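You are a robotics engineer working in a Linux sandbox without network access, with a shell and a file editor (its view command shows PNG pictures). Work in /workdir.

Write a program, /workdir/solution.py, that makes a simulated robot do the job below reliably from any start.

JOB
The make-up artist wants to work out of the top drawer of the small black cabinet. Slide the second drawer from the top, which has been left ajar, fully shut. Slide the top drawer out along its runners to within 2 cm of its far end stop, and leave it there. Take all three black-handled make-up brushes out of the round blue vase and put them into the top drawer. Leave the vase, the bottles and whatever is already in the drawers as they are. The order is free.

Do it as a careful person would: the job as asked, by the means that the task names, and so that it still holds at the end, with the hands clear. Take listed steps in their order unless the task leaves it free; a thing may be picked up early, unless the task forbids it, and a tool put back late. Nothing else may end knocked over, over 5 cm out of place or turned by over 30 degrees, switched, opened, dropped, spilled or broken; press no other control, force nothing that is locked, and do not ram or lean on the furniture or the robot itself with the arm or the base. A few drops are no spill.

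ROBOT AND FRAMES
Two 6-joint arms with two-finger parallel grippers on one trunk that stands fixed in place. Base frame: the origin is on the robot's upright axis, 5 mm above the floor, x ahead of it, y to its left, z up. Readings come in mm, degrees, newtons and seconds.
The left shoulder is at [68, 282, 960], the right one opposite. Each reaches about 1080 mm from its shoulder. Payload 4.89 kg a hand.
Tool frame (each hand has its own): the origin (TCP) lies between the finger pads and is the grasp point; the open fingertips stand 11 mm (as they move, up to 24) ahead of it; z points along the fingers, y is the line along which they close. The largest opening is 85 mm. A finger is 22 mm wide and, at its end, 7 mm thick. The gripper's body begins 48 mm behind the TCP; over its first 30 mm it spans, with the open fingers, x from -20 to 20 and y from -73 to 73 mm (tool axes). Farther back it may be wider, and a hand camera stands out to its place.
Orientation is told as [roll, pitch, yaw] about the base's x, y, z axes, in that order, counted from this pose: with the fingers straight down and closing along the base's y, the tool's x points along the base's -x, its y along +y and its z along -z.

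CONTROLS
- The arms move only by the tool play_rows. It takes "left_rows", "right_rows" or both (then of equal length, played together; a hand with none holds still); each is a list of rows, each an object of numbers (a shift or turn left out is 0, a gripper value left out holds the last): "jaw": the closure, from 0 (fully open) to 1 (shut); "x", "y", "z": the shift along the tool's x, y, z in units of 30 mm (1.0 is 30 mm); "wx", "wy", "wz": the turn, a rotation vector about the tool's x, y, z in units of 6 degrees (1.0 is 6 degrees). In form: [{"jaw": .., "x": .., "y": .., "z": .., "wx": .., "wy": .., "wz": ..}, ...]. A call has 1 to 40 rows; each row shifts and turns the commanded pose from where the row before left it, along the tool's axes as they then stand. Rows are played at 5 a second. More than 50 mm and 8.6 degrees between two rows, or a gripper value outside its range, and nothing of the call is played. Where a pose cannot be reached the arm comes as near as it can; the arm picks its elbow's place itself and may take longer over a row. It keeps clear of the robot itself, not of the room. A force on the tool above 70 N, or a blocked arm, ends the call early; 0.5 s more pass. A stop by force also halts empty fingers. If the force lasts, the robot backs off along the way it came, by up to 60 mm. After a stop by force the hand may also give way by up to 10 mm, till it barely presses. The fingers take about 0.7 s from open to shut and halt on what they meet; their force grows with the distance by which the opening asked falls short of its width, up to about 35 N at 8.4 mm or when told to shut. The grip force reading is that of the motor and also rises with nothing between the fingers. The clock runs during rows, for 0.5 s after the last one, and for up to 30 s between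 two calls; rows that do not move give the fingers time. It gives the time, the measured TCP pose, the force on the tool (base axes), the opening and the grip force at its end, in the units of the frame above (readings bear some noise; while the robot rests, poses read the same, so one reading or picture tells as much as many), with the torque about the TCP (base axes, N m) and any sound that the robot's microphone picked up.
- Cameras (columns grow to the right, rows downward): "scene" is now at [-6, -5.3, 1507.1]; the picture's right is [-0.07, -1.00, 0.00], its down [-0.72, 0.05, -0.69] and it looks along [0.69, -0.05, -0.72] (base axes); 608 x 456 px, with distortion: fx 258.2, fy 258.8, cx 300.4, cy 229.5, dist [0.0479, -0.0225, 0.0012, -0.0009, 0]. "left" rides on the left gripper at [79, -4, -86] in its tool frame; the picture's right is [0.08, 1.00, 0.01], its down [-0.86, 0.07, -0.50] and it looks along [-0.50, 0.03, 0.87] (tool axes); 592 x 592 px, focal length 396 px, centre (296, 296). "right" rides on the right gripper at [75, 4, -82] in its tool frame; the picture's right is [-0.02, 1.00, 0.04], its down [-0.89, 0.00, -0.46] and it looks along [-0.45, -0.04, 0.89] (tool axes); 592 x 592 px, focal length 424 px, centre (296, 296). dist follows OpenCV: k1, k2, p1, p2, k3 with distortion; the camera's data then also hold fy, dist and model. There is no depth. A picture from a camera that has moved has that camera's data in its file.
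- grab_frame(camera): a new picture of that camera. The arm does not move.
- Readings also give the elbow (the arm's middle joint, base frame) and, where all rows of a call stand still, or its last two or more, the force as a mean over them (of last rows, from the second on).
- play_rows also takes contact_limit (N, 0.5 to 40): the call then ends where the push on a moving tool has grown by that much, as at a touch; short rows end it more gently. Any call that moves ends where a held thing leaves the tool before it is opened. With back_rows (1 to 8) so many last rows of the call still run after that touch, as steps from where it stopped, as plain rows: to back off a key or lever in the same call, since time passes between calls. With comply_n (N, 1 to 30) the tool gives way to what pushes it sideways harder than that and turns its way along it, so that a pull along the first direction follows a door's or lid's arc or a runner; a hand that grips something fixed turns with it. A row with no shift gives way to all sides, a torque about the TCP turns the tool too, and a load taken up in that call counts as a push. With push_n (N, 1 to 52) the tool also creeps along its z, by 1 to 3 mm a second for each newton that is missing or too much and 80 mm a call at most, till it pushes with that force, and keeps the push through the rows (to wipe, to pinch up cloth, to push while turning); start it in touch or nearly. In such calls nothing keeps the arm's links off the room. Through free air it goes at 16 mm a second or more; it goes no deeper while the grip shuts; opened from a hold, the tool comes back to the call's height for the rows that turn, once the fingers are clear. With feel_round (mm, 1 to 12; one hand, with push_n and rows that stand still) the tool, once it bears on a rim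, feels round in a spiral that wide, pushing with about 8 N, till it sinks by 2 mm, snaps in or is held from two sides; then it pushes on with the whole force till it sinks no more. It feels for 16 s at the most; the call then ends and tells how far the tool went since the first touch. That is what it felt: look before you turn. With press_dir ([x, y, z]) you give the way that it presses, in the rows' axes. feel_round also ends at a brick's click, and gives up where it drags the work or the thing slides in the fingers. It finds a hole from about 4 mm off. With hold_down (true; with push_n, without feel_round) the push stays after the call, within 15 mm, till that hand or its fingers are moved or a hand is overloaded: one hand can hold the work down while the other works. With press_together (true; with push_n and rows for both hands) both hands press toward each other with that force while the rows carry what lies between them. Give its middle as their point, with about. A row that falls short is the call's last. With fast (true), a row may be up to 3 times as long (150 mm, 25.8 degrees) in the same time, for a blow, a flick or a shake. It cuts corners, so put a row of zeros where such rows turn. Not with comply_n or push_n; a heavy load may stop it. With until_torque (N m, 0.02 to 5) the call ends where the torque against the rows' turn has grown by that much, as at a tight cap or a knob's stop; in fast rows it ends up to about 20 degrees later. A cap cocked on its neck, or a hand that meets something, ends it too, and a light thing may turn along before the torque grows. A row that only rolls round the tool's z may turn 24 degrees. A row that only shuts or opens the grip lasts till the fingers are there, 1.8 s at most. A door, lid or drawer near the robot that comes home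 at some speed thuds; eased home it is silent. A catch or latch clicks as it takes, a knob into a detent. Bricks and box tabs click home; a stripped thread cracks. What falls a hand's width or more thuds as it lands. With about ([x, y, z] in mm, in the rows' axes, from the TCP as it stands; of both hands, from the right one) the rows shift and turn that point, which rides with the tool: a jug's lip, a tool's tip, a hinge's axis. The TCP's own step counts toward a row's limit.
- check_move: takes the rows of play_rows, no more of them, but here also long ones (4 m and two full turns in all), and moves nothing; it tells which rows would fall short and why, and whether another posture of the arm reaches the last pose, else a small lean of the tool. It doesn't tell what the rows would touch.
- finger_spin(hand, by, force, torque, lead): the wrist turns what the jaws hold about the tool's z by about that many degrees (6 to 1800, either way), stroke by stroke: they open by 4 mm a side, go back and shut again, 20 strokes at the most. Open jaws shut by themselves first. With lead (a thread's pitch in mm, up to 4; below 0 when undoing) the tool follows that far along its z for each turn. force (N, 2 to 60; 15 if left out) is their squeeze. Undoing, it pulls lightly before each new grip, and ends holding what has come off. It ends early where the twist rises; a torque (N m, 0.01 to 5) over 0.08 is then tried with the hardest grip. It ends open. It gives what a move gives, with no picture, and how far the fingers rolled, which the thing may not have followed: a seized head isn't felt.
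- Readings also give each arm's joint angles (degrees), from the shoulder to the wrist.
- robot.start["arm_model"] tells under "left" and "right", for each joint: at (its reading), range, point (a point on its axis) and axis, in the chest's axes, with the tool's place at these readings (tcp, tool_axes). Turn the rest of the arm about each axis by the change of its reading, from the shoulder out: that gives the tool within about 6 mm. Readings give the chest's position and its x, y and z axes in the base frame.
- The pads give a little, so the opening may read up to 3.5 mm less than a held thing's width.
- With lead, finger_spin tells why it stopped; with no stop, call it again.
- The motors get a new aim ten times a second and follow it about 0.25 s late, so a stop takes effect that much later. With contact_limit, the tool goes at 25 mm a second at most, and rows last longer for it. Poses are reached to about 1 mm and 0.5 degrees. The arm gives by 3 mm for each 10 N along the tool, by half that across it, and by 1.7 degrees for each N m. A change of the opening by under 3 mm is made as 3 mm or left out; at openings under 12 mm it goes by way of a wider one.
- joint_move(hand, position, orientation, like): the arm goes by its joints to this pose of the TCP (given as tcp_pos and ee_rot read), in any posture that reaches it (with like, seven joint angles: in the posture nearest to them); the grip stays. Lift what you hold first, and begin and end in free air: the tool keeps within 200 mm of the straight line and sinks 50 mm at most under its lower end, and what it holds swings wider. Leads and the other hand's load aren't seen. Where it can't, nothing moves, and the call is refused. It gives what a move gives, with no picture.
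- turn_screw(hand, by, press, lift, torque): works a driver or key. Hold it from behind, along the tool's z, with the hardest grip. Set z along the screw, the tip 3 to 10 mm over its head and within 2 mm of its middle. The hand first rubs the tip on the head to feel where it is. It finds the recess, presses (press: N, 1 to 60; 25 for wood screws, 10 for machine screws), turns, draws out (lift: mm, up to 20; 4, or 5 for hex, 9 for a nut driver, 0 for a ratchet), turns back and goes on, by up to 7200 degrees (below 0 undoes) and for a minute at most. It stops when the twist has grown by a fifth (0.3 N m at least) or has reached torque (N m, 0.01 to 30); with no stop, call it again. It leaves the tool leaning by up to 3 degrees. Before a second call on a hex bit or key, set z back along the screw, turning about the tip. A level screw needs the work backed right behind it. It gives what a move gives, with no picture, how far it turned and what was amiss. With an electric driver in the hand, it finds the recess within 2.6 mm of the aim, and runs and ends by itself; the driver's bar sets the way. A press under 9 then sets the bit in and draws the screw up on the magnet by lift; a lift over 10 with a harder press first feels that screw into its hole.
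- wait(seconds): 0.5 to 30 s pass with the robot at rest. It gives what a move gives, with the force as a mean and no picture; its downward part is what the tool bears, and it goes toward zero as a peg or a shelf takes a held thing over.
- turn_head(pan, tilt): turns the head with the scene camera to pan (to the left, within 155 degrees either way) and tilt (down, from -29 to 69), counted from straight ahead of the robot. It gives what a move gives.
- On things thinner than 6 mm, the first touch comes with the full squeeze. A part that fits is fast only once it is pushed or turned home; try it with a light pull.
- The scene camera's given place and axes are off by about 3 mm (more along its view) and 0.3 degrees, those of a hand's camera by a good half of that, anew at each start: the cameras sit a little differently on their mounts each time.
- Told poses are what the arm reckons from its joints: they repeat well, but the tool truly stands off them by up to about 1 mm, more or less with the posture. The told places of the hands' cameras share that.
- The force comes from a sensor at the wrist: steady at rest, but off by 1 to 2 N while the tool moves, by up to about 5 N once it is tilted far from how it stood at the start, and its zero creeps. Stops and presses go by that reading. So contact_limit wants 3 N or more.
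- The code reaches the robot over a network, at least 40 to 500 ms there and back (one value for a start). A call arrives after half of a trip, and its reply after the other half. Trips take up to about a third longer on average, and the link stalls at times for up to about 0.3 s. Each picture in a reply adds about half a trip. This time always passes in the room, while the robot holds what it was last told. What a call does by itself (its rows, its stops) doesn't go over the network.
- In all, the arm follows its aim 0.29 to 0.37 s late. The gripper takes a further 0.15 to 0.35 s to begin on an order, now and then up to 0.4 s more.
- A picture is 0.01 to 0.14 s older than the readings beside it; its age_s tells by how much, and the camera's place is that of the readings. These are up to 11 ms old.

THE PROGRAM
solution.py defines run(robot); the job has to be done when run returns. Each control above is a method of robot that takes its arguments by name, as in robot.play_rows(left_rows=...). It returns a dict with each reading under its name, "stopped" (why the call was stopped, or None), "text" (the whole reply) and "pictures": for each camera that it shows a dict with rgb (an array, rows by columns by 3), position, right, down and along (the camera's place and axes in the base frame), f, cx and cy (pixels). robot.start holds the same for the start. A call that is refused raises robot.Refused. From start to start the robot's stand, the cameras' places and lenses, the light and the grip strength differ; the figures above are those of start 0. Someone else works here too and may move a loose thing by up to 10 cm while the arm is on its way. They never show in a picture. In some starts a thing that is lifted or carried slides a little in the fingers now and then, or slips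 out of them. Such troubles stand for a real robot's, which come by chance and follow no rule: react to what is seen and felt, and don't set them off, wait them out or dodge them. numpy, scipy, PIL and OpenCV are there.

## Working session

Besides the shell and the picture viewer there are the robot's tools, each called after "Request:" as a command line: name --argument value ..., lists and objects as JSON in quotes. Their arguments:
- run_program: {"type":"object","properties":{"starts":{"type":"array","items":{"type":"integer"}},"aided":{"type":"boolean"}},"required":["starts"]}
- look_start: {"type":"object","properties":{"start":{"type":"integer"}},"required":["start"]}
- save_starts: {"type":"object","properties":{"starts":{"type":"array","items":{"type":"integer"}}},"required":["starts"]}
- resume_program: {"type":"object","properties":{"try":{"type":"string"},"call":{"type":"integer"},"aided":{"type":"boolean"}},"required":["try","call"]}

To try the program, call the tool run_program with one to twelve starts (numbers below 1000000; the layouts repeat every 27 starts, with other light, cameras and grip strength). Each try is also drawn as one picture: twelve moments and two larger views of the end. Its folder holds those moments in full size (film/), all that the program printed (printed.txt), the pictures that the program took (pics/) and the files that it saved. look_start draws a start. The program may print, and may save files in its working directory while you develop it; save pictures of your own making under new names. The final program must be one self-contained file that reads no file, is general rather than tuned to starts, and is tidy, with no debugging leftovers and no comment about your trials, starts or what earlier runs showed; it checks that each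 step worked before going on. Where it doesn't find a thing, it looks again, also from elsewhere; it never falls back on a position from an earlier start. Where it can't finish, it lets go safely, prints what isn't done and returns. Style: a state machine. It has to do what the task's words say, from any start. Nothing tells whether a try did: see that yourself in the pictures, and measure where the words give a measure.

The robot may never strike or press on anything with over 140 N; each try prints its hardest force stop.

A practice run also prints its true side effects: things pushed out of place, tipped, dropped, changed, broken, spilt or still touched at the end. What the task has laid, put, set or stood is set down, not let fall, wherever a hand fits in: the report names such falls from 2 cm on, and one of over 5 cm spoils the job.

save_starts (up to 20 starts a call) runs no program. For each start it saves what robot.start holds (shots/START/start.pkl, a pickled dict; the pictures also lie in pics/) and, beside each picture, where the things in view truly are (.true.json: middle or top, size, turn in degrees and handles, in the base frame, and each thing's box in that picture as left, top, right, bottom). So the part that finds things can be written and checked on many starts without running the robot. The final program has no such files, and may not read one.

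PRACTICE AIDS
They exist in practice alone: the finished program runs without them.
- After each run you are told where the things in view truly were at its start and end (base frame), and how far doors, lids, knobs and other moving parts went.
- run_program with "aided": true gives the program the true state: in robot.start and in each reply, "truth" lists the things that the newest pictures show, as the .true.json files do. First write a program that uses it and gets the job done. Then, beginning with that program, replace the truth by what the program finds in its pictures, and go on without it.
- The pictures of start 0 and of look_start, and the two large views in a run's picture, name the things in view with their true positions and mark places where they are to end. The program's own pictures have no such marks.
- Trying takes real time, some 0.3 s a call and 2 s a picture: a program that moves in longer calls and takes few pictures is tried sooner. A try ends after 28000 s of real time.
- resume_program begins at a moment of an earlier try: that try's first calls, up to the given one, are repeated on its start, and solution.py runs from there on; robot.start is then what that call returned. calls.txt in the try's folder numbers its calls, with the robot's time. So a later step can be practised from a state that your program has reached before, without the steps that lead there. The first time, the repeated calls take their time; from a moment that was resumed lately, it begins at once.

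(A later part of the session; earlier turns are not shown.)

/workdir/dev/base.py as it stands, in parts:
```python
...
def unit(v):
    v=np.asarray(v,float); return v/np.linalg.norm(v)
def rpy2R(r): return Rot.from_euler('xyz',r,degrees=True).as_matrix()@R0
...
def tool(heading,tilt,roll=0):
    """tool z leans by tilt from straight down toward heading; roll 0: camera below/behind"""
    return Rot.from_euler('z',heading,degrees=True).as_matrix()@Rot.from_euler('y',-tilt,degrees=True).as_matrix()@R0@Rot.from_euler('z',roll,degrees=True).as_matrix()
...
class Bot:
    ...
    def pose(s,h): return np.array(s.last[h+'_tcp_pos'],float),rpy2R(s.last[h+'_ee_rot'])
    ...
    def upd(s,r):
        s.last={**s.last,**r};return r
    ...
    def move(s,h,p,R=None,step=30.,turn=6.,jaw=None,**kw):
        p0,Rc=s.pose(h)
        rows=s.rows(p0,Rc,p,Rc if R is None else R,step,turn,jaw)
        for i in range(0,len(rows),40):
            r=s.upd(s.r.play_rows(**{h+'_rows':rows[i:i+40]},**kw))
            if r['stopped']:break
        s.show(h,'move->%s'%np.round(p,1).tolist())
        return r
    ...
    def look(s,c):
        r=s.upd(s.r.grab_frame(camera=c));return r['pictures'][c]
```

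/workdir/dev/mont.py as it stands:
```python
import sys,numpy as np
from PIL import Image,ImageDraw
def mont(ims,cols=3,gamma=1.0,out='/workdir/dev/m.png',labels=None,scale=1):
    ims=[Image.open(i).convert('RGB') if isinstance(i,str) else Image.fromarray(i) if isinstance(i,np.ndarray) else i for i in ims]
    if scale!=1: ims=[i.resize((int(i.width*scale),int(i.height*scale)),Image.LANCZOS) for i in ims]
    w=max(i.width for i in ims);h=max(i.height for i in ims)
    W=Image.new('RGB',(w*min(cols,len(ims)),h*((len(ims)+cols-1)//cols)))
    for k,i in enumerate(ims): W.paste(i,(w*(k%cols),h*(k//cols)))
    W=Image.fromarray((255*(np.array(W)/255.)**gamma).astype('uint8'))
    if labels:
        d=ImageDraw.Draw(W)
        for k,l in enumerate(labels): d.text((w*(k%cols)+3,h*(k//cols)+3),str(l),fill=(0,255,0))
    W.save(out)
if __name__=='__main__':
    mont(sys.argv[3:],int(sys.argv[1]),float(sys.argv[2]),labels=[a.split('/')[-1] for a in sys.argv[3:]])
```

View /workdir/dev/m.png

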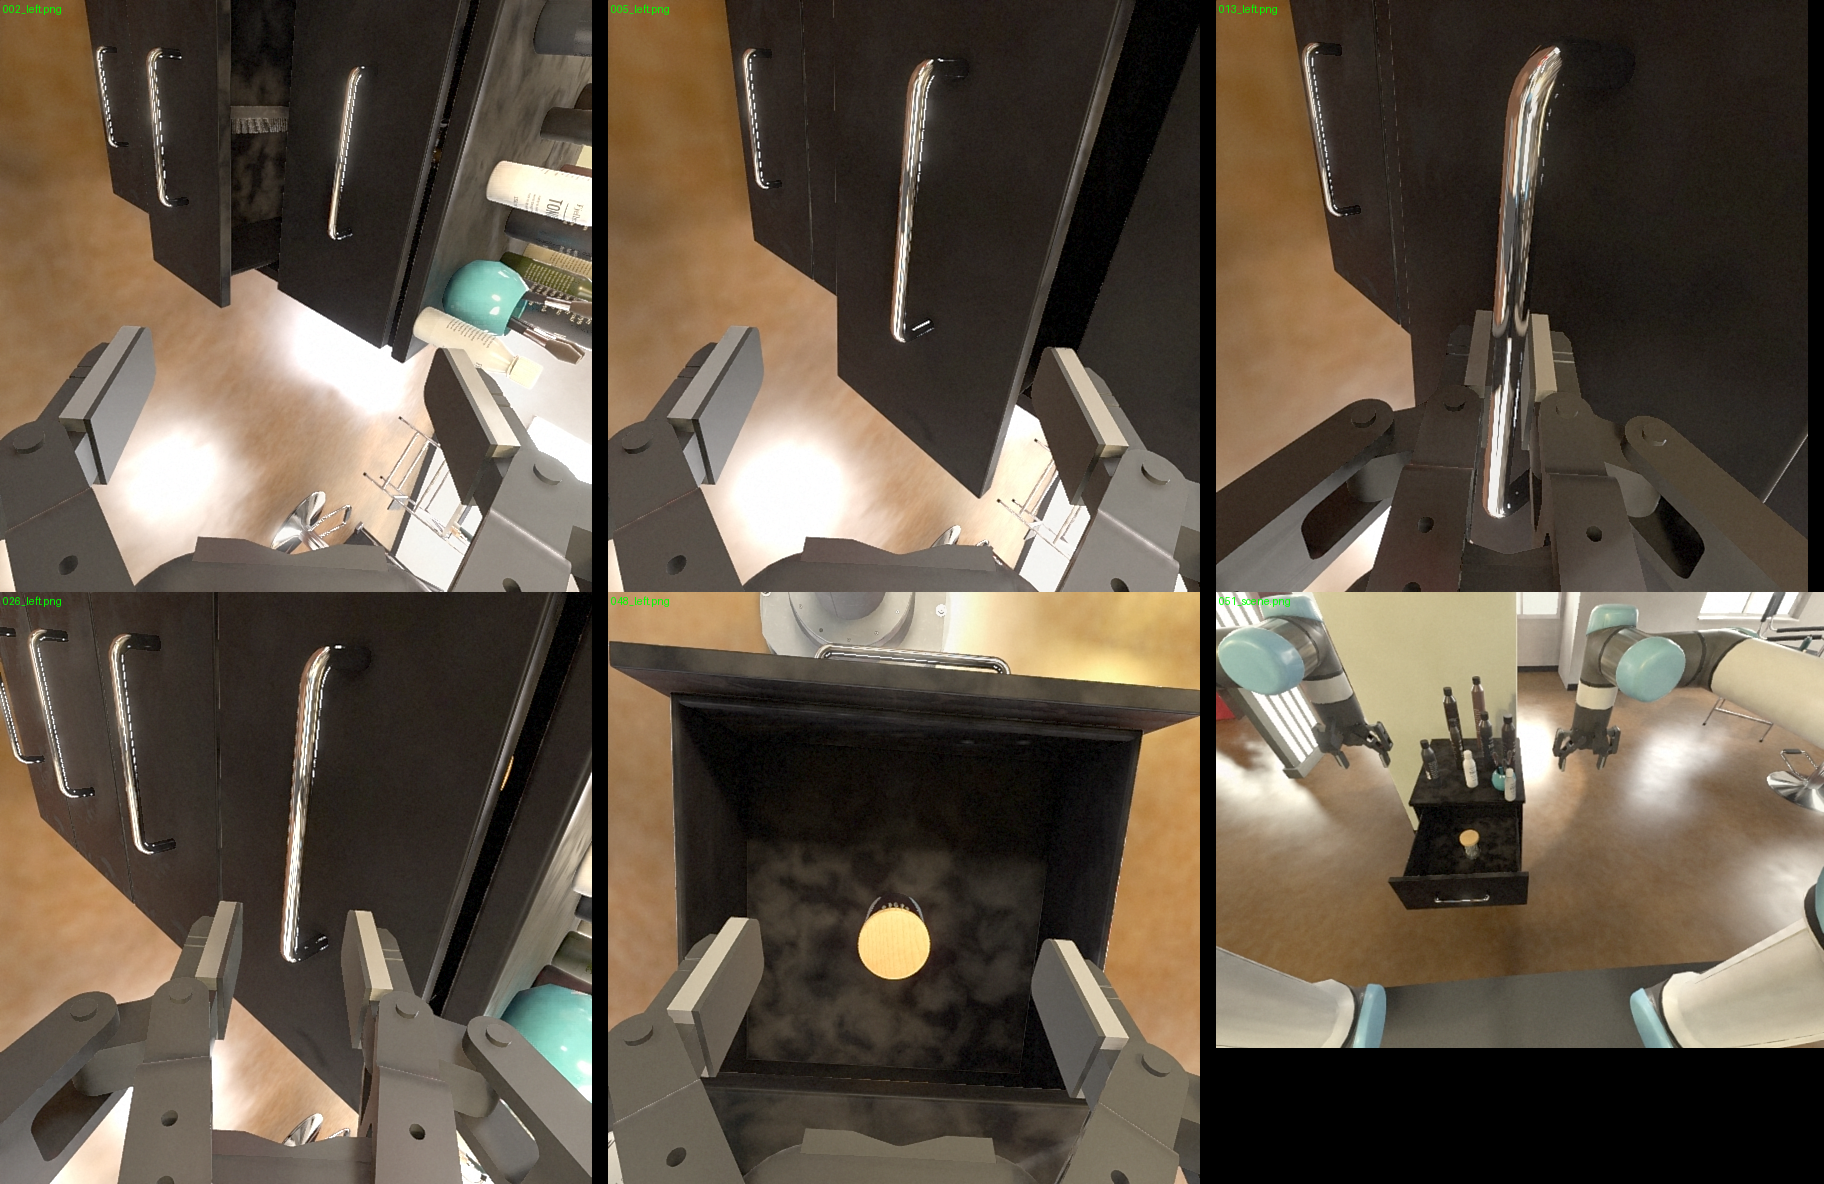

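```bash
cd /workdir && cat >> dev/base.py <<'E'
    def mount(s,h):
        p,R=np.array(s.r.start[h+'_tcp_pos']),rpy2R(s.r.start[h+'_ee_rot'])
        if not hasattr(s,'mt'):s.mt={}
        if h not in s.mt:
            c=s.look(h);p,R=s.pose(h)
            s.mt[h]=(R.T@(c['position']-p),R.T@np.array([c['right'],c['down'],c['along']]).T)
        return s.mt[h]
    def view(s,h,target,R,dist,v=-0.2):
        cp,cR=s.mount(h)
        d=R@cR@unit([0,v,1])
        s.move(h,np.array(target)-d*dist-R@cp,R,step=40,turn=8)
        s.upd(s.r.wait(seconds=0.5))
        return s.look(h)
E
cat > dev/e2.py <<'E'
def run(robot):
    b=Bot(robot)
    r=robot.grab_frame(camera='scene');print(json.dumps(r['truth']))
    v=np.array([805,-15,862.]);up=np.array([0,0,1.])
    b.view('right',v+up*100,tool(0,25),300)
    b.view('right',v+up*100,tool(0,0),300)
    b.view('right',v+up*100,tool(45,15),270)
    b.view('right',v+up*100,tool(90,15),270)
    b.view('right',v+up*100,tool(90,55),270)
    print(json.dumps(b.last['truth']))
    b.view('right',v+up*100,tool(45,55),290)
    b.view('right',v+up*100,tool(0,55),290)
    b.view('right',[560,130,700],tool(90,0),400)
    print(json.dumps(b.last['truth']))
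    b.move('right',[450,-150,1000],tool(90,0),jaw=0.62)
    b.view('left',[450,-150,1080],tool(-90,65),330)
    b.move('right',[450,-150,1000],tool(0,0))
    b.look('left')
E
cat dev/base.py dev/e2.py > solution.py
```

```text
(no output)
```

Request:
resume_program --try "002_start0" --call 51 --aided true

```text
refused: call: 1 to 43 in that try
```

Request:
resume_program --try "002_start0" --call 43 --aided true

```text
start 0: the program ran to its end; ended at 103 s after 33 calls; force stops 0; side effects: none; picture: runs/003_start0/film.png
truly, at the start (base frame, mm): black cabinet second drawer middle [778.0, 124.0, 523.0], slid to 96.2 (shut 0.0, open 300.0); black cabinet top drawer middle [875.0, 121.0, 712.0], slid to 0.0 (shut 0.0, open 300.0); make-up brush middle [783.0, -17.0, 938.0], turned -174.0 degrees; make-up brush middle [814.0, 5.0, 938.0], turned 66.0 degrees; make-up brush middle [818.0, -33.0, 938.0], turned -54.0 degrees; smoothing lotion bottle middle [829.0, 252.0, 958.0], turned 86.0 degrees; mousse bottle middle [737.0, -35.0, 924.0], turned -42.0 degrees; scalp tonic bottle middle [829.0, 112.0, 934.0], turned -52.0 degrees; globe vase middle [805.0, -15.0, 899.0], turned 6.0 degrees; volume lotion bottle middle [895.0, -40.0, 983.0], turned -12.0 degrees
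truly, at the end (base frame, mm): black cabinet second drawer middle [875.0, 121.0, 523.0], slid to 0.0 (shut 0.0, open 300.0); black cabinet top drawer middle [575.0, 130.0, 712.0], slid to 300.0 (shut 0.0, open 300.0); make-up brush middle [783.0, -17.0, 938.0], turned -174.0 degrees; inside of the black cabinet top drawer top [642.0, 128.0, 660.0], turned -2.0 degrees; make-up brush middle [814.0, 5.0, 938.0], turned 66.0 degrees; make-up brush middle [818.0, -33.0, 938.0], turned -54.0 degrees; mousse bottle middle [737.0, -35.0, 924.0], turned -42.0 degrees; globe vase middle [805.0, -15.0, 899.0], turned 6.0 degrees; scalp tonic bottle middle [829.0, 112.0, 934.0], turned -52.0 degrees; cotton bud pot middle [642.0, 128.0, 710.0], turned -2.0 degrees
truly, parts that move: black cabinet second drawer slides from 0 (shut) to 300 (open) mm: 96.2 at the start, -0 to 96.6 on the way, 0 at the end; black cabinet top drawer slides from 0 (shut) to 300 (open) mm: 0 at the start, 0 to 300 on the way, 300 at the end; black cabinet third drawer slides from 0 (shut) to 300 (open) mm: 0 at the start, 0 to 0 on the way, 0 at the end
, "moves": "slides", "axis": [-1.0, 0.03, 0.0], "now": 0.0, "shut_open": [0.0, 300.0]}, {"name": "black cabinet top drawer", "centre": [575.0, 130.0, 712.0], "handles": [[384.0, 135.0, 761.0]], "moves": "slides", "axis": [-1.0, 0.03, 0.0], "now": 300.0, "shut_open": [0.0, 300.0]}, {"name": "make-up brush", "centre": [783.0, -17.0, 938.0], "size": [18.0, 18.0, 142.0], "yaw": -174.0, "tilt": 9, "foot_top_z": [866.0, 1009.0]}, {"name": "inside of the black cabinet top drawer", "top": [642.0, 128.0, 660.0], "size": [380.0, 340.0], "yaw": -2.0}, {"name": "make-up brush", "centre": [814.0, 5.0, 938.0], "size": [18.0, 18.0, 142.0], "yaw": 66.0, "tilt":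 9, "foot_top_z": [866.0, 1009.0]}, {"name": "make-up brush", "centre": [818.0, -33.0, 938.0], "size": [18.0, 18.0, 142.0], "yaw": -54.0, "tilt": 9, "foot_top_z": [866.0, 1009.0]}, {"name": "mousse bottle", "centre": [737.0, -35.0, 924.0], "size": [38.0, 38.0, 125.0], "yaw": -42.0, "tilt": 0, "foot_top_z": [862.0, 987.0]}, {"name": "scalp tonic bottle", "centre": [829.0, 112.0, 934.0], "size": [42.0, 42.0, 145.0], "yaw": -52.0, "tilt": 0, "foot_top_z": [862.0, 1006.0]}, {"name": "globe vase", "centre": [805.0, -15.0, 899.0], "size": [92.0, 90.0, 74.0], "yaw": 6.0, "tilt": 0, "foot_top_z": [862.0, 936.0]}, {"name": "cotton bud pot", "centre": [642.0, 128.0, 710.0], "size": [69.0, 69.0, 101.0], "yaw": -2.0, "tilt": 0, "foot_top_z": [660.0, 760.0]}, {"name": "smoothing lotion bottle", "centre": [829.0, 252.0, 958.0], "size": [45.0, 45.0, 192.0], "yaw": 86.0, "tilt": 0, "foot_top_z": [862.0, 1054.0]}, {"name": "volume lotion bottle", "centre": [895.0, -40.0, 983.0], "size": [52.0, 52.0, 243.0], "yaw": -12.0, "tilt": 0, "foot_top_z": [862.0, 1105.0]}, {"name": "texture lotion bottle", "centre": [943.0, 45.0, 979.0], "size": [49.0, 49.0, 235.0], "yaw": -26.0, "tilt": 0, "foot_top_z": [862.0, 1097.0]}, {"name": "gloss serum bottle", "centre": [943.0, 165.0, 968.0], "size": [36.0, 36.0, 212.0], "yaw": -4.0, "tilt": 0, "foot_top_z": [862.0, 1074.0]}]
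move->[450, -150, 1000] t 94.5 right [450.4, -150.0, 1000.5] [0.1, 0.0, 89.9] F [0.0, 0.4, -0.6] o 32.0 0.0 q [18.3, -1.2, 0.0, 112.5, 111.2, 90.0, -71.7] None
move->[450.7, 66.1, 1151.2] t 98.2 left [449.9, 66.3, 1152.4] [-0.1, -65.1, -89.8] F [0.4, 0.6, 1.0] o 85.2 0.0 q [0.0, -11.2, 0.0, 119.5, 108.5, 24.9, -89.7] None
move->[450, -150, 1000] t 103.2 right [450.1, -149.7, 1000.2] [0.0, 0.0, 0.2] F [0.1, 0.1, -0.7] o 32.0 0.1 q [18.3, -1.3, 0.0, 112.7, 111.4, 90.0, 18.1] None
```

```bash
cd /workdir/runs/003_start0/pics; ls *.png; grep move ../printed.txt | cut -c1-230;  python3 /workdir/dev/mont.py 3 0.8 $(ls *right.png | tail -8 | head -6)
```

```text
053_scene.png
054_scene.png
055_right.png
058_right.png
062_right.png
065_right.png
069_right.png
072_right.png
076_right.png
079_right.png
083_right.png
085_left.png
089_left.png
091_left.png
[{"name": "black cabinet second drawer", "centre": [875.0, 121.0, 523.0], "handles": [[684.0, 126.0, 572.0]], "moves": "slides", "axis": [-1.0, 0.03, 0.0], "now": 0.0, "shut_open": [0.0, 300.0]}, {"name": "black cabinet top drawer
move->[712.4, -7.4, 1147.4] t 67.4 right [712.3, -7.2, 1147.3] [-0.1, -24.7, 0.0] F [0.0, 0.2, 0.6] o 85.2 0.0 q [25.7, 26.8, 0.0, 64.7, 114.0, 100.6, 23.6] None
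move->[799.5, -7.4, 1169.2] t 70.3 right [777.1, -8.0, 1164.4] [0.2, -6.6, 0.0] F [0.1, -0.4, -0.4] o 85.2 0.0 q [21.2, 56.4, 0.0, 3.1, 65.7, 92.2, 21.1] None
move->[769.6, -41.4, 1134.9] t 73.4 right [770.1, -41.3, 1134.8] [-0.2, -15.1, 45.3] F [0.0, 0.5, -0.1] o 85.2 0.0 q [16.3, 35.1, 0.0, 49.3, 97.9, 83.0, -28.1] None
move->[798.7, -58.6, 1134.9] t 76.8 right [798.3, -59.2, 1134.6] [0.0, -15.1, 89.8] F [0.0, 0.5, -0.8] o 85.2 0.1 q [12.3, 46.5, 0.0, 27.1, 77.0, 75.3, -77.1] None
move->[798.7, -159.6, 1066.4] t 80.0 right [799.1, -158.8, 1066.8] [0.6, -55.1, 89.9] F [0.6, 0.4, -0.8] o 85.2 0.0 q [-5.5, 36.0, 0.0, 66.3, 93.6, 35.4, -100.2] None
[{"name": "black cabinet second drawer", "centre": [875.0, 121.0, 523.0], "handles": [[684.0, 126.0, 572.0]], "moves": "slides", "axis": [-1.0, 0.03, 0.0], "now": 0.0, "shut_open": [0.0, 300.0]}, {"name": "black cabinet top drawer
move->[684.3, -125.5, 1073.0] t 83.1 right [685.2, -125.2, 1072.7] [0.1, -55.2, 44.6] F [0.4, 0.0, 0.7] o 85.2 0.1 q [2.5, 14.5, 0.0, 112.0, 173.3, 56.5, -27.4] None
move->[641.6, -7.8, 1073.0] t 86.2 right [641.6, -8.2, 1072.4] [-0.6, -54.8, 0.5] F [0.3, -0.2, 1.6] o 85.2 0.1 q [33.3, 21.7, 0.0, 102.2, 173.8, 116.8, 20.5] None
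move->[548.1, 97.4, 1003.3] t 90.8 right [547.7, 97.7, 1003.4] [-0.3, -0.1, 89.9] F [0.1, 0.1, -0.5] o 85.2 0.0 q [35.9, 30.2, 0.0, 71.9, 102.4, 90.1, -54.0] None
[{"name": "black cabinet second drawer", "centre": [875.0, 121.0, 523.0], "handles": [[684.0, 126.0, 572.0]], "moves": "slides", "axis": [-1.0, 0.03, 0.0], "now": 0.0, "shut_open": [0.0, 300.0]}, {"name": "black cabinet top drawer
move->[450, -150, 1000] t 94.5 right [450.4, -150.0, 1000.5] [0.1, 0.0, 89.9] F [0.0, 0.4, -0.6] o 32.0 0.0 q [18.3, -1.2, 0.0, 112.5, 111.2, 90.0, -71.7] None
move->[450.7, 66.1, 1151.2] t 98.2 left [449.9, 66.3, 1152.4] [-0.1, -65.1, -89.8] F [0.4, 0.6, 1.0] o 85.2 0.0 q [0.0, -11.2, 0.0, 119.5, 108.5, 24.9, -89.7] None
move->[450, -150, 1000] t 103.2 right [450.1, -149.7, 1000.2] [0.0, 0.0, 0.2] F [0.1, 0.1, -0.7] o 32.0 0.1 q [18.3, -1.3, 0.0, 112.7, 111.4, 90.0, 18.1] None
```

View /workdir/dev/m.png

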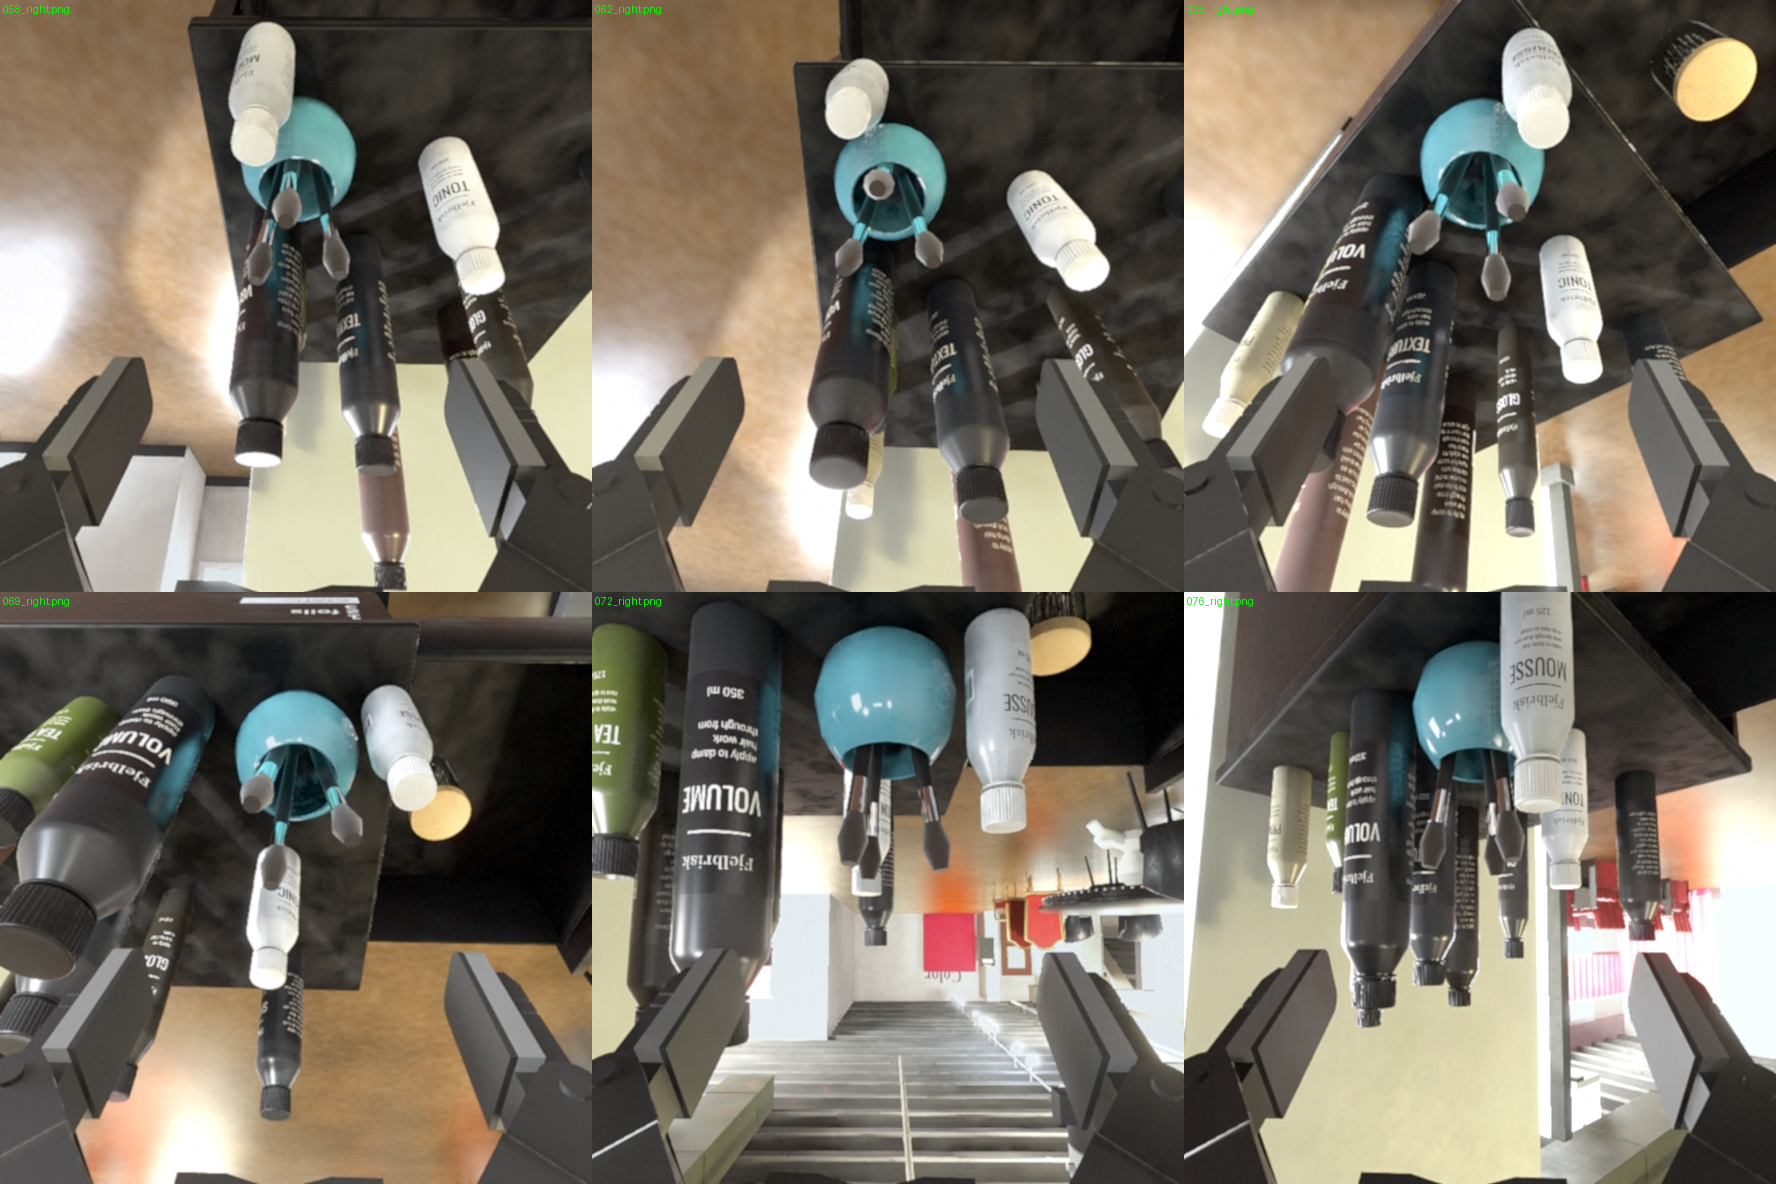

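```bash
cd /workdir; cat > dev/io.py <<'E'
E
rm dev/io.py; cat > dev/util.py <<'E'
import numpy as np,json,cv2,glob,os,pickle
from PIL import Image
from mont import mont
np.set_printoptions(precision=1,suppress=True,linewidth=200)
def load(p):
    p=p.replace('.png','')
    c=json.load(open(p+'.json'))
    for k in('position','right','down','along','dist'):
        if k in c:c[k]=np.array(c[k],float)
    c['rgb']=np.array(Image.open(p+'.png').convert('RGB'));return c
def proj(c,P):
    q=(np.asarray(P,float)-c['position'])@np.array([c['right'],c['down'],c['along']]).T
    x,y=q[...,0]/q[...,2],q[...,1]/q[...,2]
    if 'dist' in c:
        k1,k2,p1,p2,k3=c['dist'];r=x*x+y*y;g=1+k1*r+k2*r*r+k3*r**3
        x,y=x*g+2*p1*x*y+p2*(r+2*x*x),y*g+p1*(r+2*y*y)+2*p2*x*y
    return np.stack([c['cx']+c['f']*x,c['cy']+c.get('fy',c['f'])*y],-1)
def ortho(c,o,u,v,ur,vr,res):
    U,V=np.meshgrid(np.arange(ur[0],ur[1],res),np.arange(vr[0],vr[1],res))
    P=np.array(o,float)+U[...,None]*np.array(u,float)+V[...,None]*np.array(v,float)
    m=proj(c,P).astype('f4')
    return cv2.remap(c['rgb'],m[...,0],m[...,1],cv2.INTER_CUBIC)
def grid(im,ur,vr,res,step=10):
    im=im.copy()
    for u in range(int(np.ceil(ur[0]/step))*step,int(ur[1]),step):
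        for v in range(int(np.ceil(vr[0]/step))*step,int(vr[1]),step):
            cv2.circle(im,(int((u-ur[0])/res),int((v-vr[0])/res)),1,(255,0,0) if u and v else (0,255,0),-1)
    for u in range(int(np.ceil(ur[0]/step/2))*step*2,int(ur[1]),step*2):cv2.putText(im,str(u),(int((u-ur[0])/res)-6,10),0,.35,(0,255,0))
    for v in range(int(np.ceil(vr[0]/step/2))*step*2,int(vr[1]),step*2):cv2.putText(im,str(v),(0,int((v-vr[0])/res)+4),0,.35,(0,255,0))
    return im
E
cat > dev/t.py <<'E'
from util import *
from base import *
D='/workdir/runs/003_start0/pics/'
c=load(D+'072_right')
t=np.radians(9);y=np.radians(-174)
d=np.array([np.sin(t)*np.cos(y),np.sin(t)*np.sin(y),np.cos(t)]);o=np.array([783,-17,938.])
u=unit(np.cross(d,o-c['position']))
a=grid(ortho(c,o,u,-d,(-30,30),(-80,80),.2),(-30,30),(-80,80),.2,5)
o=np.array([805,-15,862.]);u=unit(np.cross([0,0,1],o-c['position']))
b=grid(ortho(c,o,u,[0,0,-1],(-110,130),(-250,20),1/3),(-110,130),(-250,20),1/3,10)
mont([np.hstack([a,b[:800]])],1,0.7)
ims=[]
for n in('089','091'):
    c=load(D+n+'_left');ims.append(grid(ortho(c,[450,-150,1000],[1,0,0],[0,0,-1],(-130,110),(-260,40),.4),(-130,110),(-260,40),.4))
mont(ims+[D+'083_right.png'],3,0.7,out='/workdir/dev/m2.png')
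E
python3 dev/t.py
```

```text
(no output)
```

View /workdir/dev/m.png

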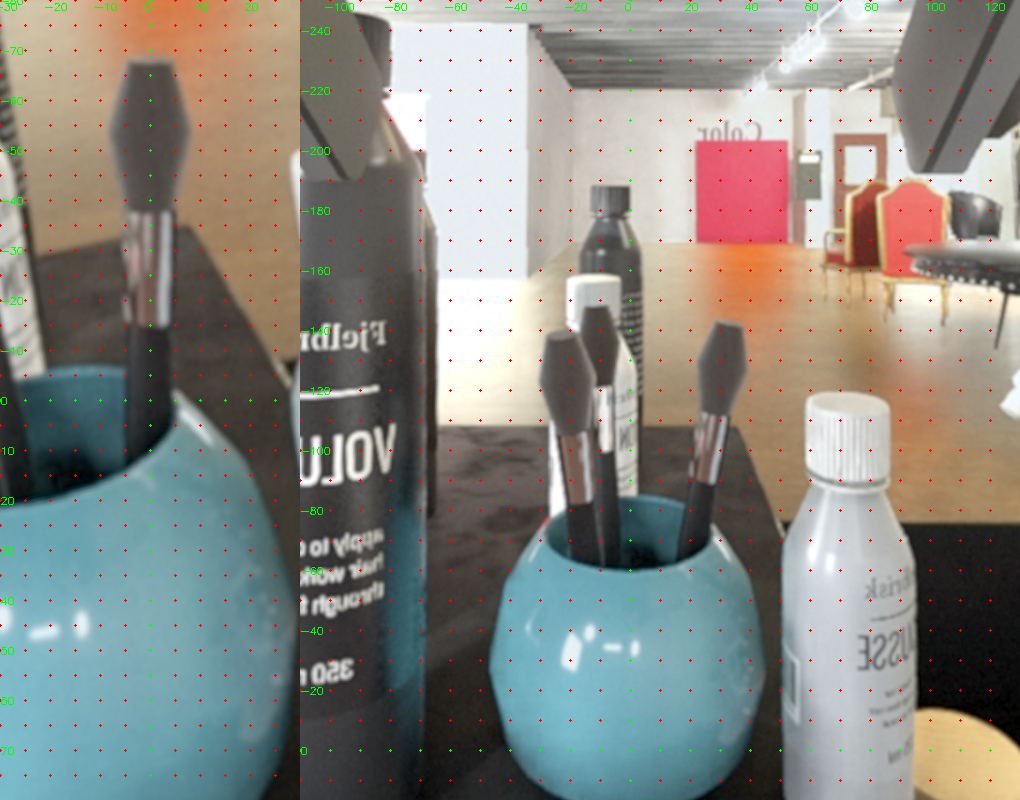

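View /workdir/dev/m2.png

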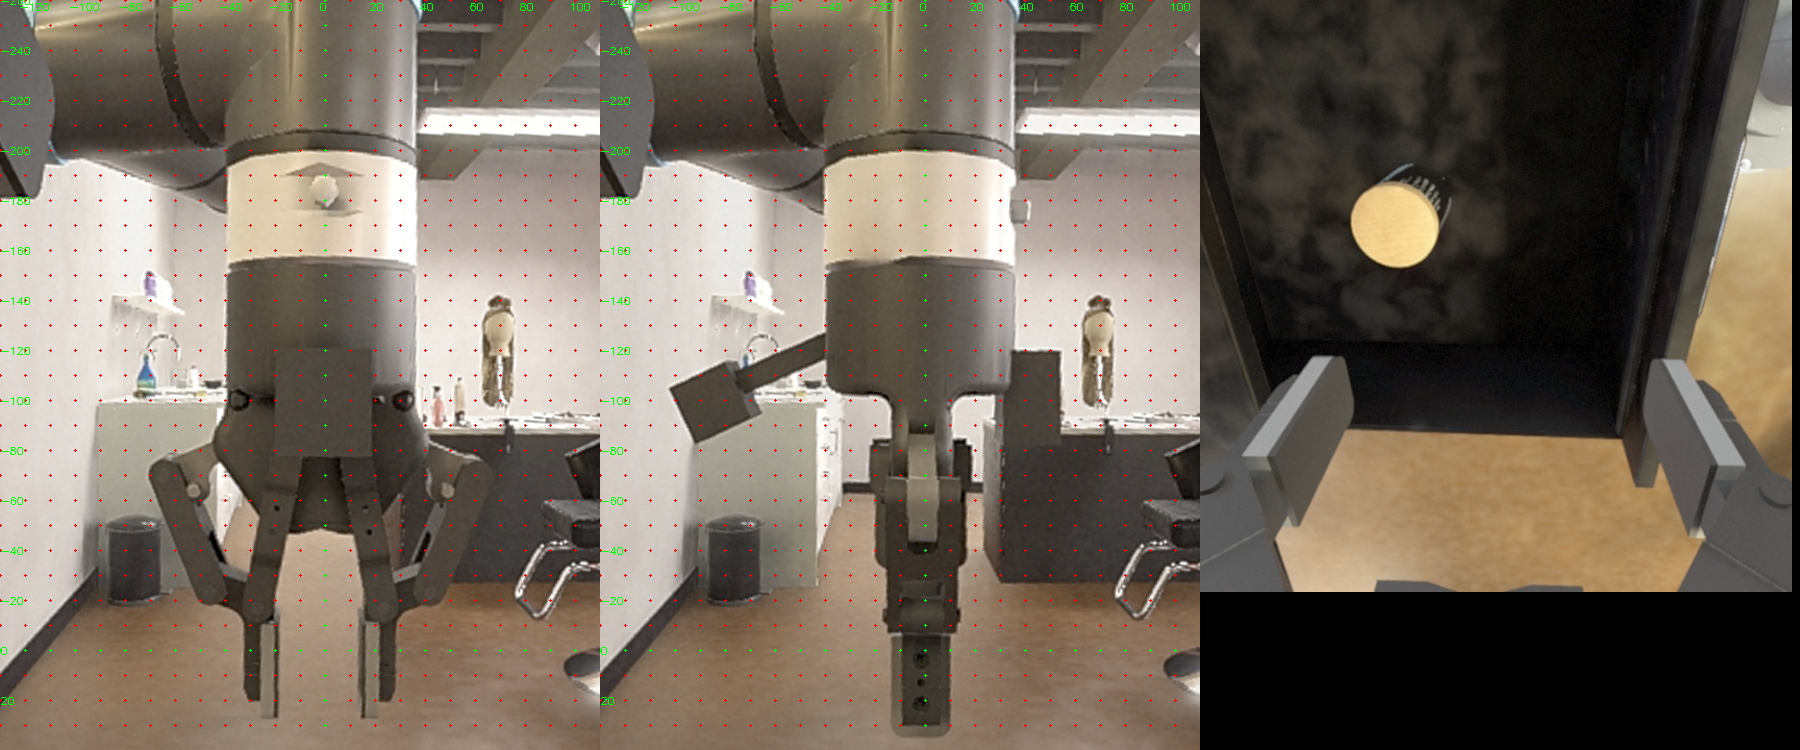

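Request:
save_starts --starts '[27,28,29,30,31,32,33,34,35,36,37,38,39,40,54,55,57,84,66,93]'

```text
shots/27: start.pkl, pics/000_scene.true.json, pics/000_right.true.json, pics/000_left.true.json
shots/28: start.pkl, pics/000_scene.true.json, pics/000_right.true.json, pics/000_left.true.json
shots/29: start.pkl, pics/000_scene.true.json, pics/000_right.true.json, pics/000_left.true.json
shots/30: start.pkl, pics/000_scene.true.json, pics/000_right.true.json, pics/000_left.true.json
shots/31: start.pkl, pics/000_scene.true.json, pics/000_right.true.json, pics/000_left.true.json
shots/32: start.pkl, pics/000_scene.true.json, pics/000_right.true.json, pics/000_left.true.json
shots/33: start.pkl, pics/000_scene.true.json, pics/000_right.true.json, pics/000_left.true.json
shots/34: start.pkl, pics/000_scene.true.json, pics/000_right.true.json, pics/000_left.true.json
shots/35: start.pkl, pics/000_scene.true.json, pics/000_right.true.json, pics/000_left.true.json
shots/36: start.pkl, pics/000_scene.true.json, pics/000_right.true.json, pics/000_left.true.json
shots/37: start.pkl, pics/000_scene.true.json, pics/000_right.true.json, pics/000_left.true.json
shots/38: start.pkl, pics/000_scene.true.json, pics/000_right.true.json, pics/000_left.true.json
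shots/39: start.pkl, pics/000_scene.true.json, pics/000_right.true.json, pics/000_left.true.json
shots/40: start.pkl, pics/000_scene.true.json, pics/000_right.true.json, pics/000_left.true.json
shots/54: start.pkl, pics/000_scene.true.json, pics/000_right.true.json, pics/000_left.true.json
shots/55: start.pkl, pics/000_scene.true.json, pics/000_right.true.json, pics/000_left.true.json
shots/57: start.pkl, pics/000_scene.true.json, pics/000_right.true.json, pics/000_left.true.json
shots/84: start.pkl, pics/000_scene.true.json, pics/000_right.true.json, pics/000_left.true.json
shots/66: start.pkl, pics/000_scene.true.json, pics/000_right.true.json, pics/000_left.true.json
shots/93: start.pkl, pics/000_scene.true.json, pics/000_right.true.json, pics/000_left.true.json
```

```bash
cd /workdir; cat > dev/truth.py <<'E'
import json,numpy as np,glob
def things(s):
    seen={}
    for c in ['scene','left','right']:
        for t in json.load(open(f'/workdir/shots/{s}/pics/000_{c}.true.json'))['things']:
            seen[(t['name'],tuple(t['centre']))]=t
    return list(seen.values())
def frame(T):
    t=[t for t in T if t['name']=='black cabinet top drawer'][0]
    h=np.array(t['handles'][0]);a=np.array(t['centre'])-h;a[2]=0;a/=np.linalg.norm(a)
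    return h+a*t['now'],np.array([a,np.cross([0,0,1],a),[0,0,1]]).T
def vase(T):
    v=[t for t in T if 'vase' in t['name']]
    if v:return np.array(v[0]['centre'])-[0,0,37]
    return np.mean([t['centre'] for t in T if 'brush' in t['name']],0)-[0,0,76]
STARTS=sorted(int(p.split('/')[-1]) for p in glob.glob('/workdir/shots/*'))
if __name__=='__main__':
  for s in sorted(STARTS,key=lambda s:(s%27,s)):
    T=things(s);h,A=frame(T);v=vase(T)
    print(s,h.astype(int),round(np.degrees(np.arctan2(A[1,0],A[0,0]))),'vase',((v-h)@A).round().astype(int),' '.join('%s(%d,%d h%d)'%(t['name'][:3],*((t['centre']-v)@A)[:2],t['size'][2]) for t in sorted(T,key=lambda t:t['name']) if t['name'][:3] in('mou','sca','smo','vol','tex')),[t['tilt'] for t in T if 'brush' in t['name']])
E
python3 dev/truth.py
```

```text
0 [684 126 761] -1 vase [ 125 -138  101] mou(-67,-21 h125) sca(20,127 h145) smo(17,267 h192) vol(90,-22 h243) [9, 9, 9]
27 [684 126 761] -1 vase [ 125 -138  101] mou(-67,-21 h125) smo(16,267 h192) [10, 9, 9]
54 [684 126 761] -1 vase [ 125 -138  101] mou(-67,-21 h125) sca(20,127 h145) smo(17,267 h192) vol(90,-22 h243) [9, 9, 9]
1 [684 131 764] 4 vase [ 129 -141  101] mou(-71,-19 h123) sca(2,132 h156) smo(-28,283 h199) [9, 9, 9]
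28 [684 131 764] 4 vase [ 130 -141  101] mou(-72,-19 h123) sca(2,132 h156) smo(-28,283 h199) tex(88,62 h253) vol(85,-18 h229) [9, 9, 9]
55 [684 131 764] 4 vase [ 130 -141  101] mou(-72,-19 h123) sca(2,132 h156) smo(-28,283 h199) [9, 9, 9]
2 [679  13 774] -6 vase [ 128 -146  100] mou(-70,-13 h116) sca(-16,105 h151) smo(40,248 h194) vol(86,-13 h240) [9, 9, 9]
29 [679  13 774] -6 vase [ 128 -146  100] mou(-70,-13 h116) sca(-16,105 h151) smo(40,248 h194) vol(86,-13 h240) [9, 9, 9]
3 [709 148 762] 2 vase [ 127 -152  101] mou(-58,46 h128) sca(-10,116 h151) smo(13,291 h217) [9, 9, 9]
30 [709 148 762] 2 vase [ 127 -152  101] mou(-59,46 h128) sca(-10,115 h151) smo(12,290 h217) [9, 9, 9]
57 [709 148 762] 2 vase [ 127 -152  101] mou(-58,46 h128) sca(-10,116 h151) smo(13,291 h217) tex(110,102 h248) [9, 9, 9]
84 [709 148 762] 2 vase [ 127 -152  101] mou(-59,46 h128) sca(-10,115 h151) smo(12,290 h217) [9, 9, 9]
4 [633 208 758] 7 vase [ 127 -140  101] mou(-66,-39 h119) sca(35,115 h148) smo(-21,205 h211) tex(109,61 h242) vol(88,-19 h252) [10, 9, 9]
31 [633 208 758] 7 vase [ 127 -139  101] mou(-66,-40 h119) sca(35,114 h148) smo(-21,204 h211) tex(109,60 h242) vol(88,-20 h252) [10, 9, 9]
5 [626 137 775] 2 vase [ 129 -143  101] mou(-67,-32 h121) sca(-12,121 h152) smo(-31,193 h213) tex(92,115 h239) vol(86,-6 h238) [9, 9, 9]
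32 [626 137 775] 2 vase [ 129 -143  101] mou(-67,-32 h121) sca(-12,121 h152) smo(-31,193 h213) [9, 9, 9]
6 [625 155 761] 6 vase [ 130 -146  101] mou(-72,-13 h126) sca(-39,105 h150) smo(-40,257 h214) tex(73,117 h241) vol(84,-14 h247) [9, 9, 9]
33 [625 155 761] 6 vase [ 130 -146  101] mou(-72,-13 h126) sca(-39,105 h150) smo(-40,257 h214) tex(73,117 h241) vol(84,-14 h247) [9, 9, 9]
7 [653  41 758] -4 vase [ 130 -143  101] mou(-72,-17 h129) sca(1,139 h144) smo(-46,242 h210) tex(90,69 h230) vol(84,-16 h255) [9, 9, 9]
34 [653  41 758] -4 vase [ 130 -143  101] mou(-72,-17 h129) sca(1,139 h144) smo(-46,242 h210) tex(90,69 h230) vol(84,-16 h255) [9, 9, 9]
8 [657 114 774] 2 vase [ 128 -150  101] mou(-71,-10 h130) sca(52,155 h147) smo(21,228 h207) tex(62,76 h231) vol(86,-10 h243) [9, 9, 9]
35 [657 114 774] 2 vase [ 128 -150  101] mou(-71,-10 h130) sca(52,155 h147) smo(21,228 h207) tex(62,76 h231) vol(86,-10 h243) [9, 9, 9]
9 [628 120 770] 4 vase [ 130 -147  100] mou(-71,-14 h134) sca(27,134 h149) smo(37,236 h216) tex(100,117 h241) [9, 9, 9]
36 [628 120 770] 4 vase [ 131 -146  100] mou(-72,-14 h134) sca(26,133 h149) smo(36,235 h216) tex(99,116 h241) vol(85,-14 h231) [9, 9, 9]
10 [656 109 764] 1 vase [ 130 -156  100] mou(-66,41 h119) sca(17,165 h155) smo(-23,231 h214) vol(85,-3 h247) [9, 9, 9]
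37 [656 109 764] 1 vase [ 130 -156  100] mou(-66,41 h119) sca(17,165 h155) smo(-23,231 h214) tex(114,83 h244) vol(85,-3 h247) [9, 9, 9]
11 [635  28 767] -4 vase [ 131 -156  101] mou(-73,37 h124) sca(-16,154 h152) smo(47,288 h216) tex(67,95 h223) vol(84,-3 h237) [9, 9, 9]
38 [635  28 767] -4 vase [ 131 -156  101] mou(-73,37 h124) sca(-16,154 h152) smo(47,288 h216) tex(67,95 h223) vol(84,-3 h237) [9, 9, 9]
12 [639 147 772] 0 vase [ 127 -139  100] mou(-48,-56 h125) sca(-18,120 h154) smo(11,264 h205) tex(102,58 h242) [9, 9, 9]
39 [639 147 772] 0 vase [ 127 -139  100] mou(-48,-56 h125) sca(-18,120 h154) smo(11,264 h205) vol(88,-21 h227) [9, 9, 9]
66 [639 147 772] 0 vase [ 127 -139  100] mou(-48,-56 h125) sca(-18,120 h154) smo(11,264 h205) tex(102,58 h242) vol(88,-21 h227) [9, 9, 9]
93 [639 147 772] 0 vase [ 127 -139  100] mou(-48,-56 h125) sca(-18,120 h154) smo(11,264 h205) tex(102,58 h242) vol(88,-21 h227) [9, 9, 9]
13 [679 128 760] -2 vase [ 128 -150  101] mou(-71,-10 h131) sca(37,142 h160) smo(-37,292 h209) tex(107,73 h231) vol(105,-19 h226) [9, 9, 9]
40 [679 128 760] -2 vase [ 128 -150  101] mou(-71,-10 h131) sca(37,142 h160) smo(-37,292 h209) tex(107,73 h231) vol(105,-19 h226) [9, 9, 9]
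```

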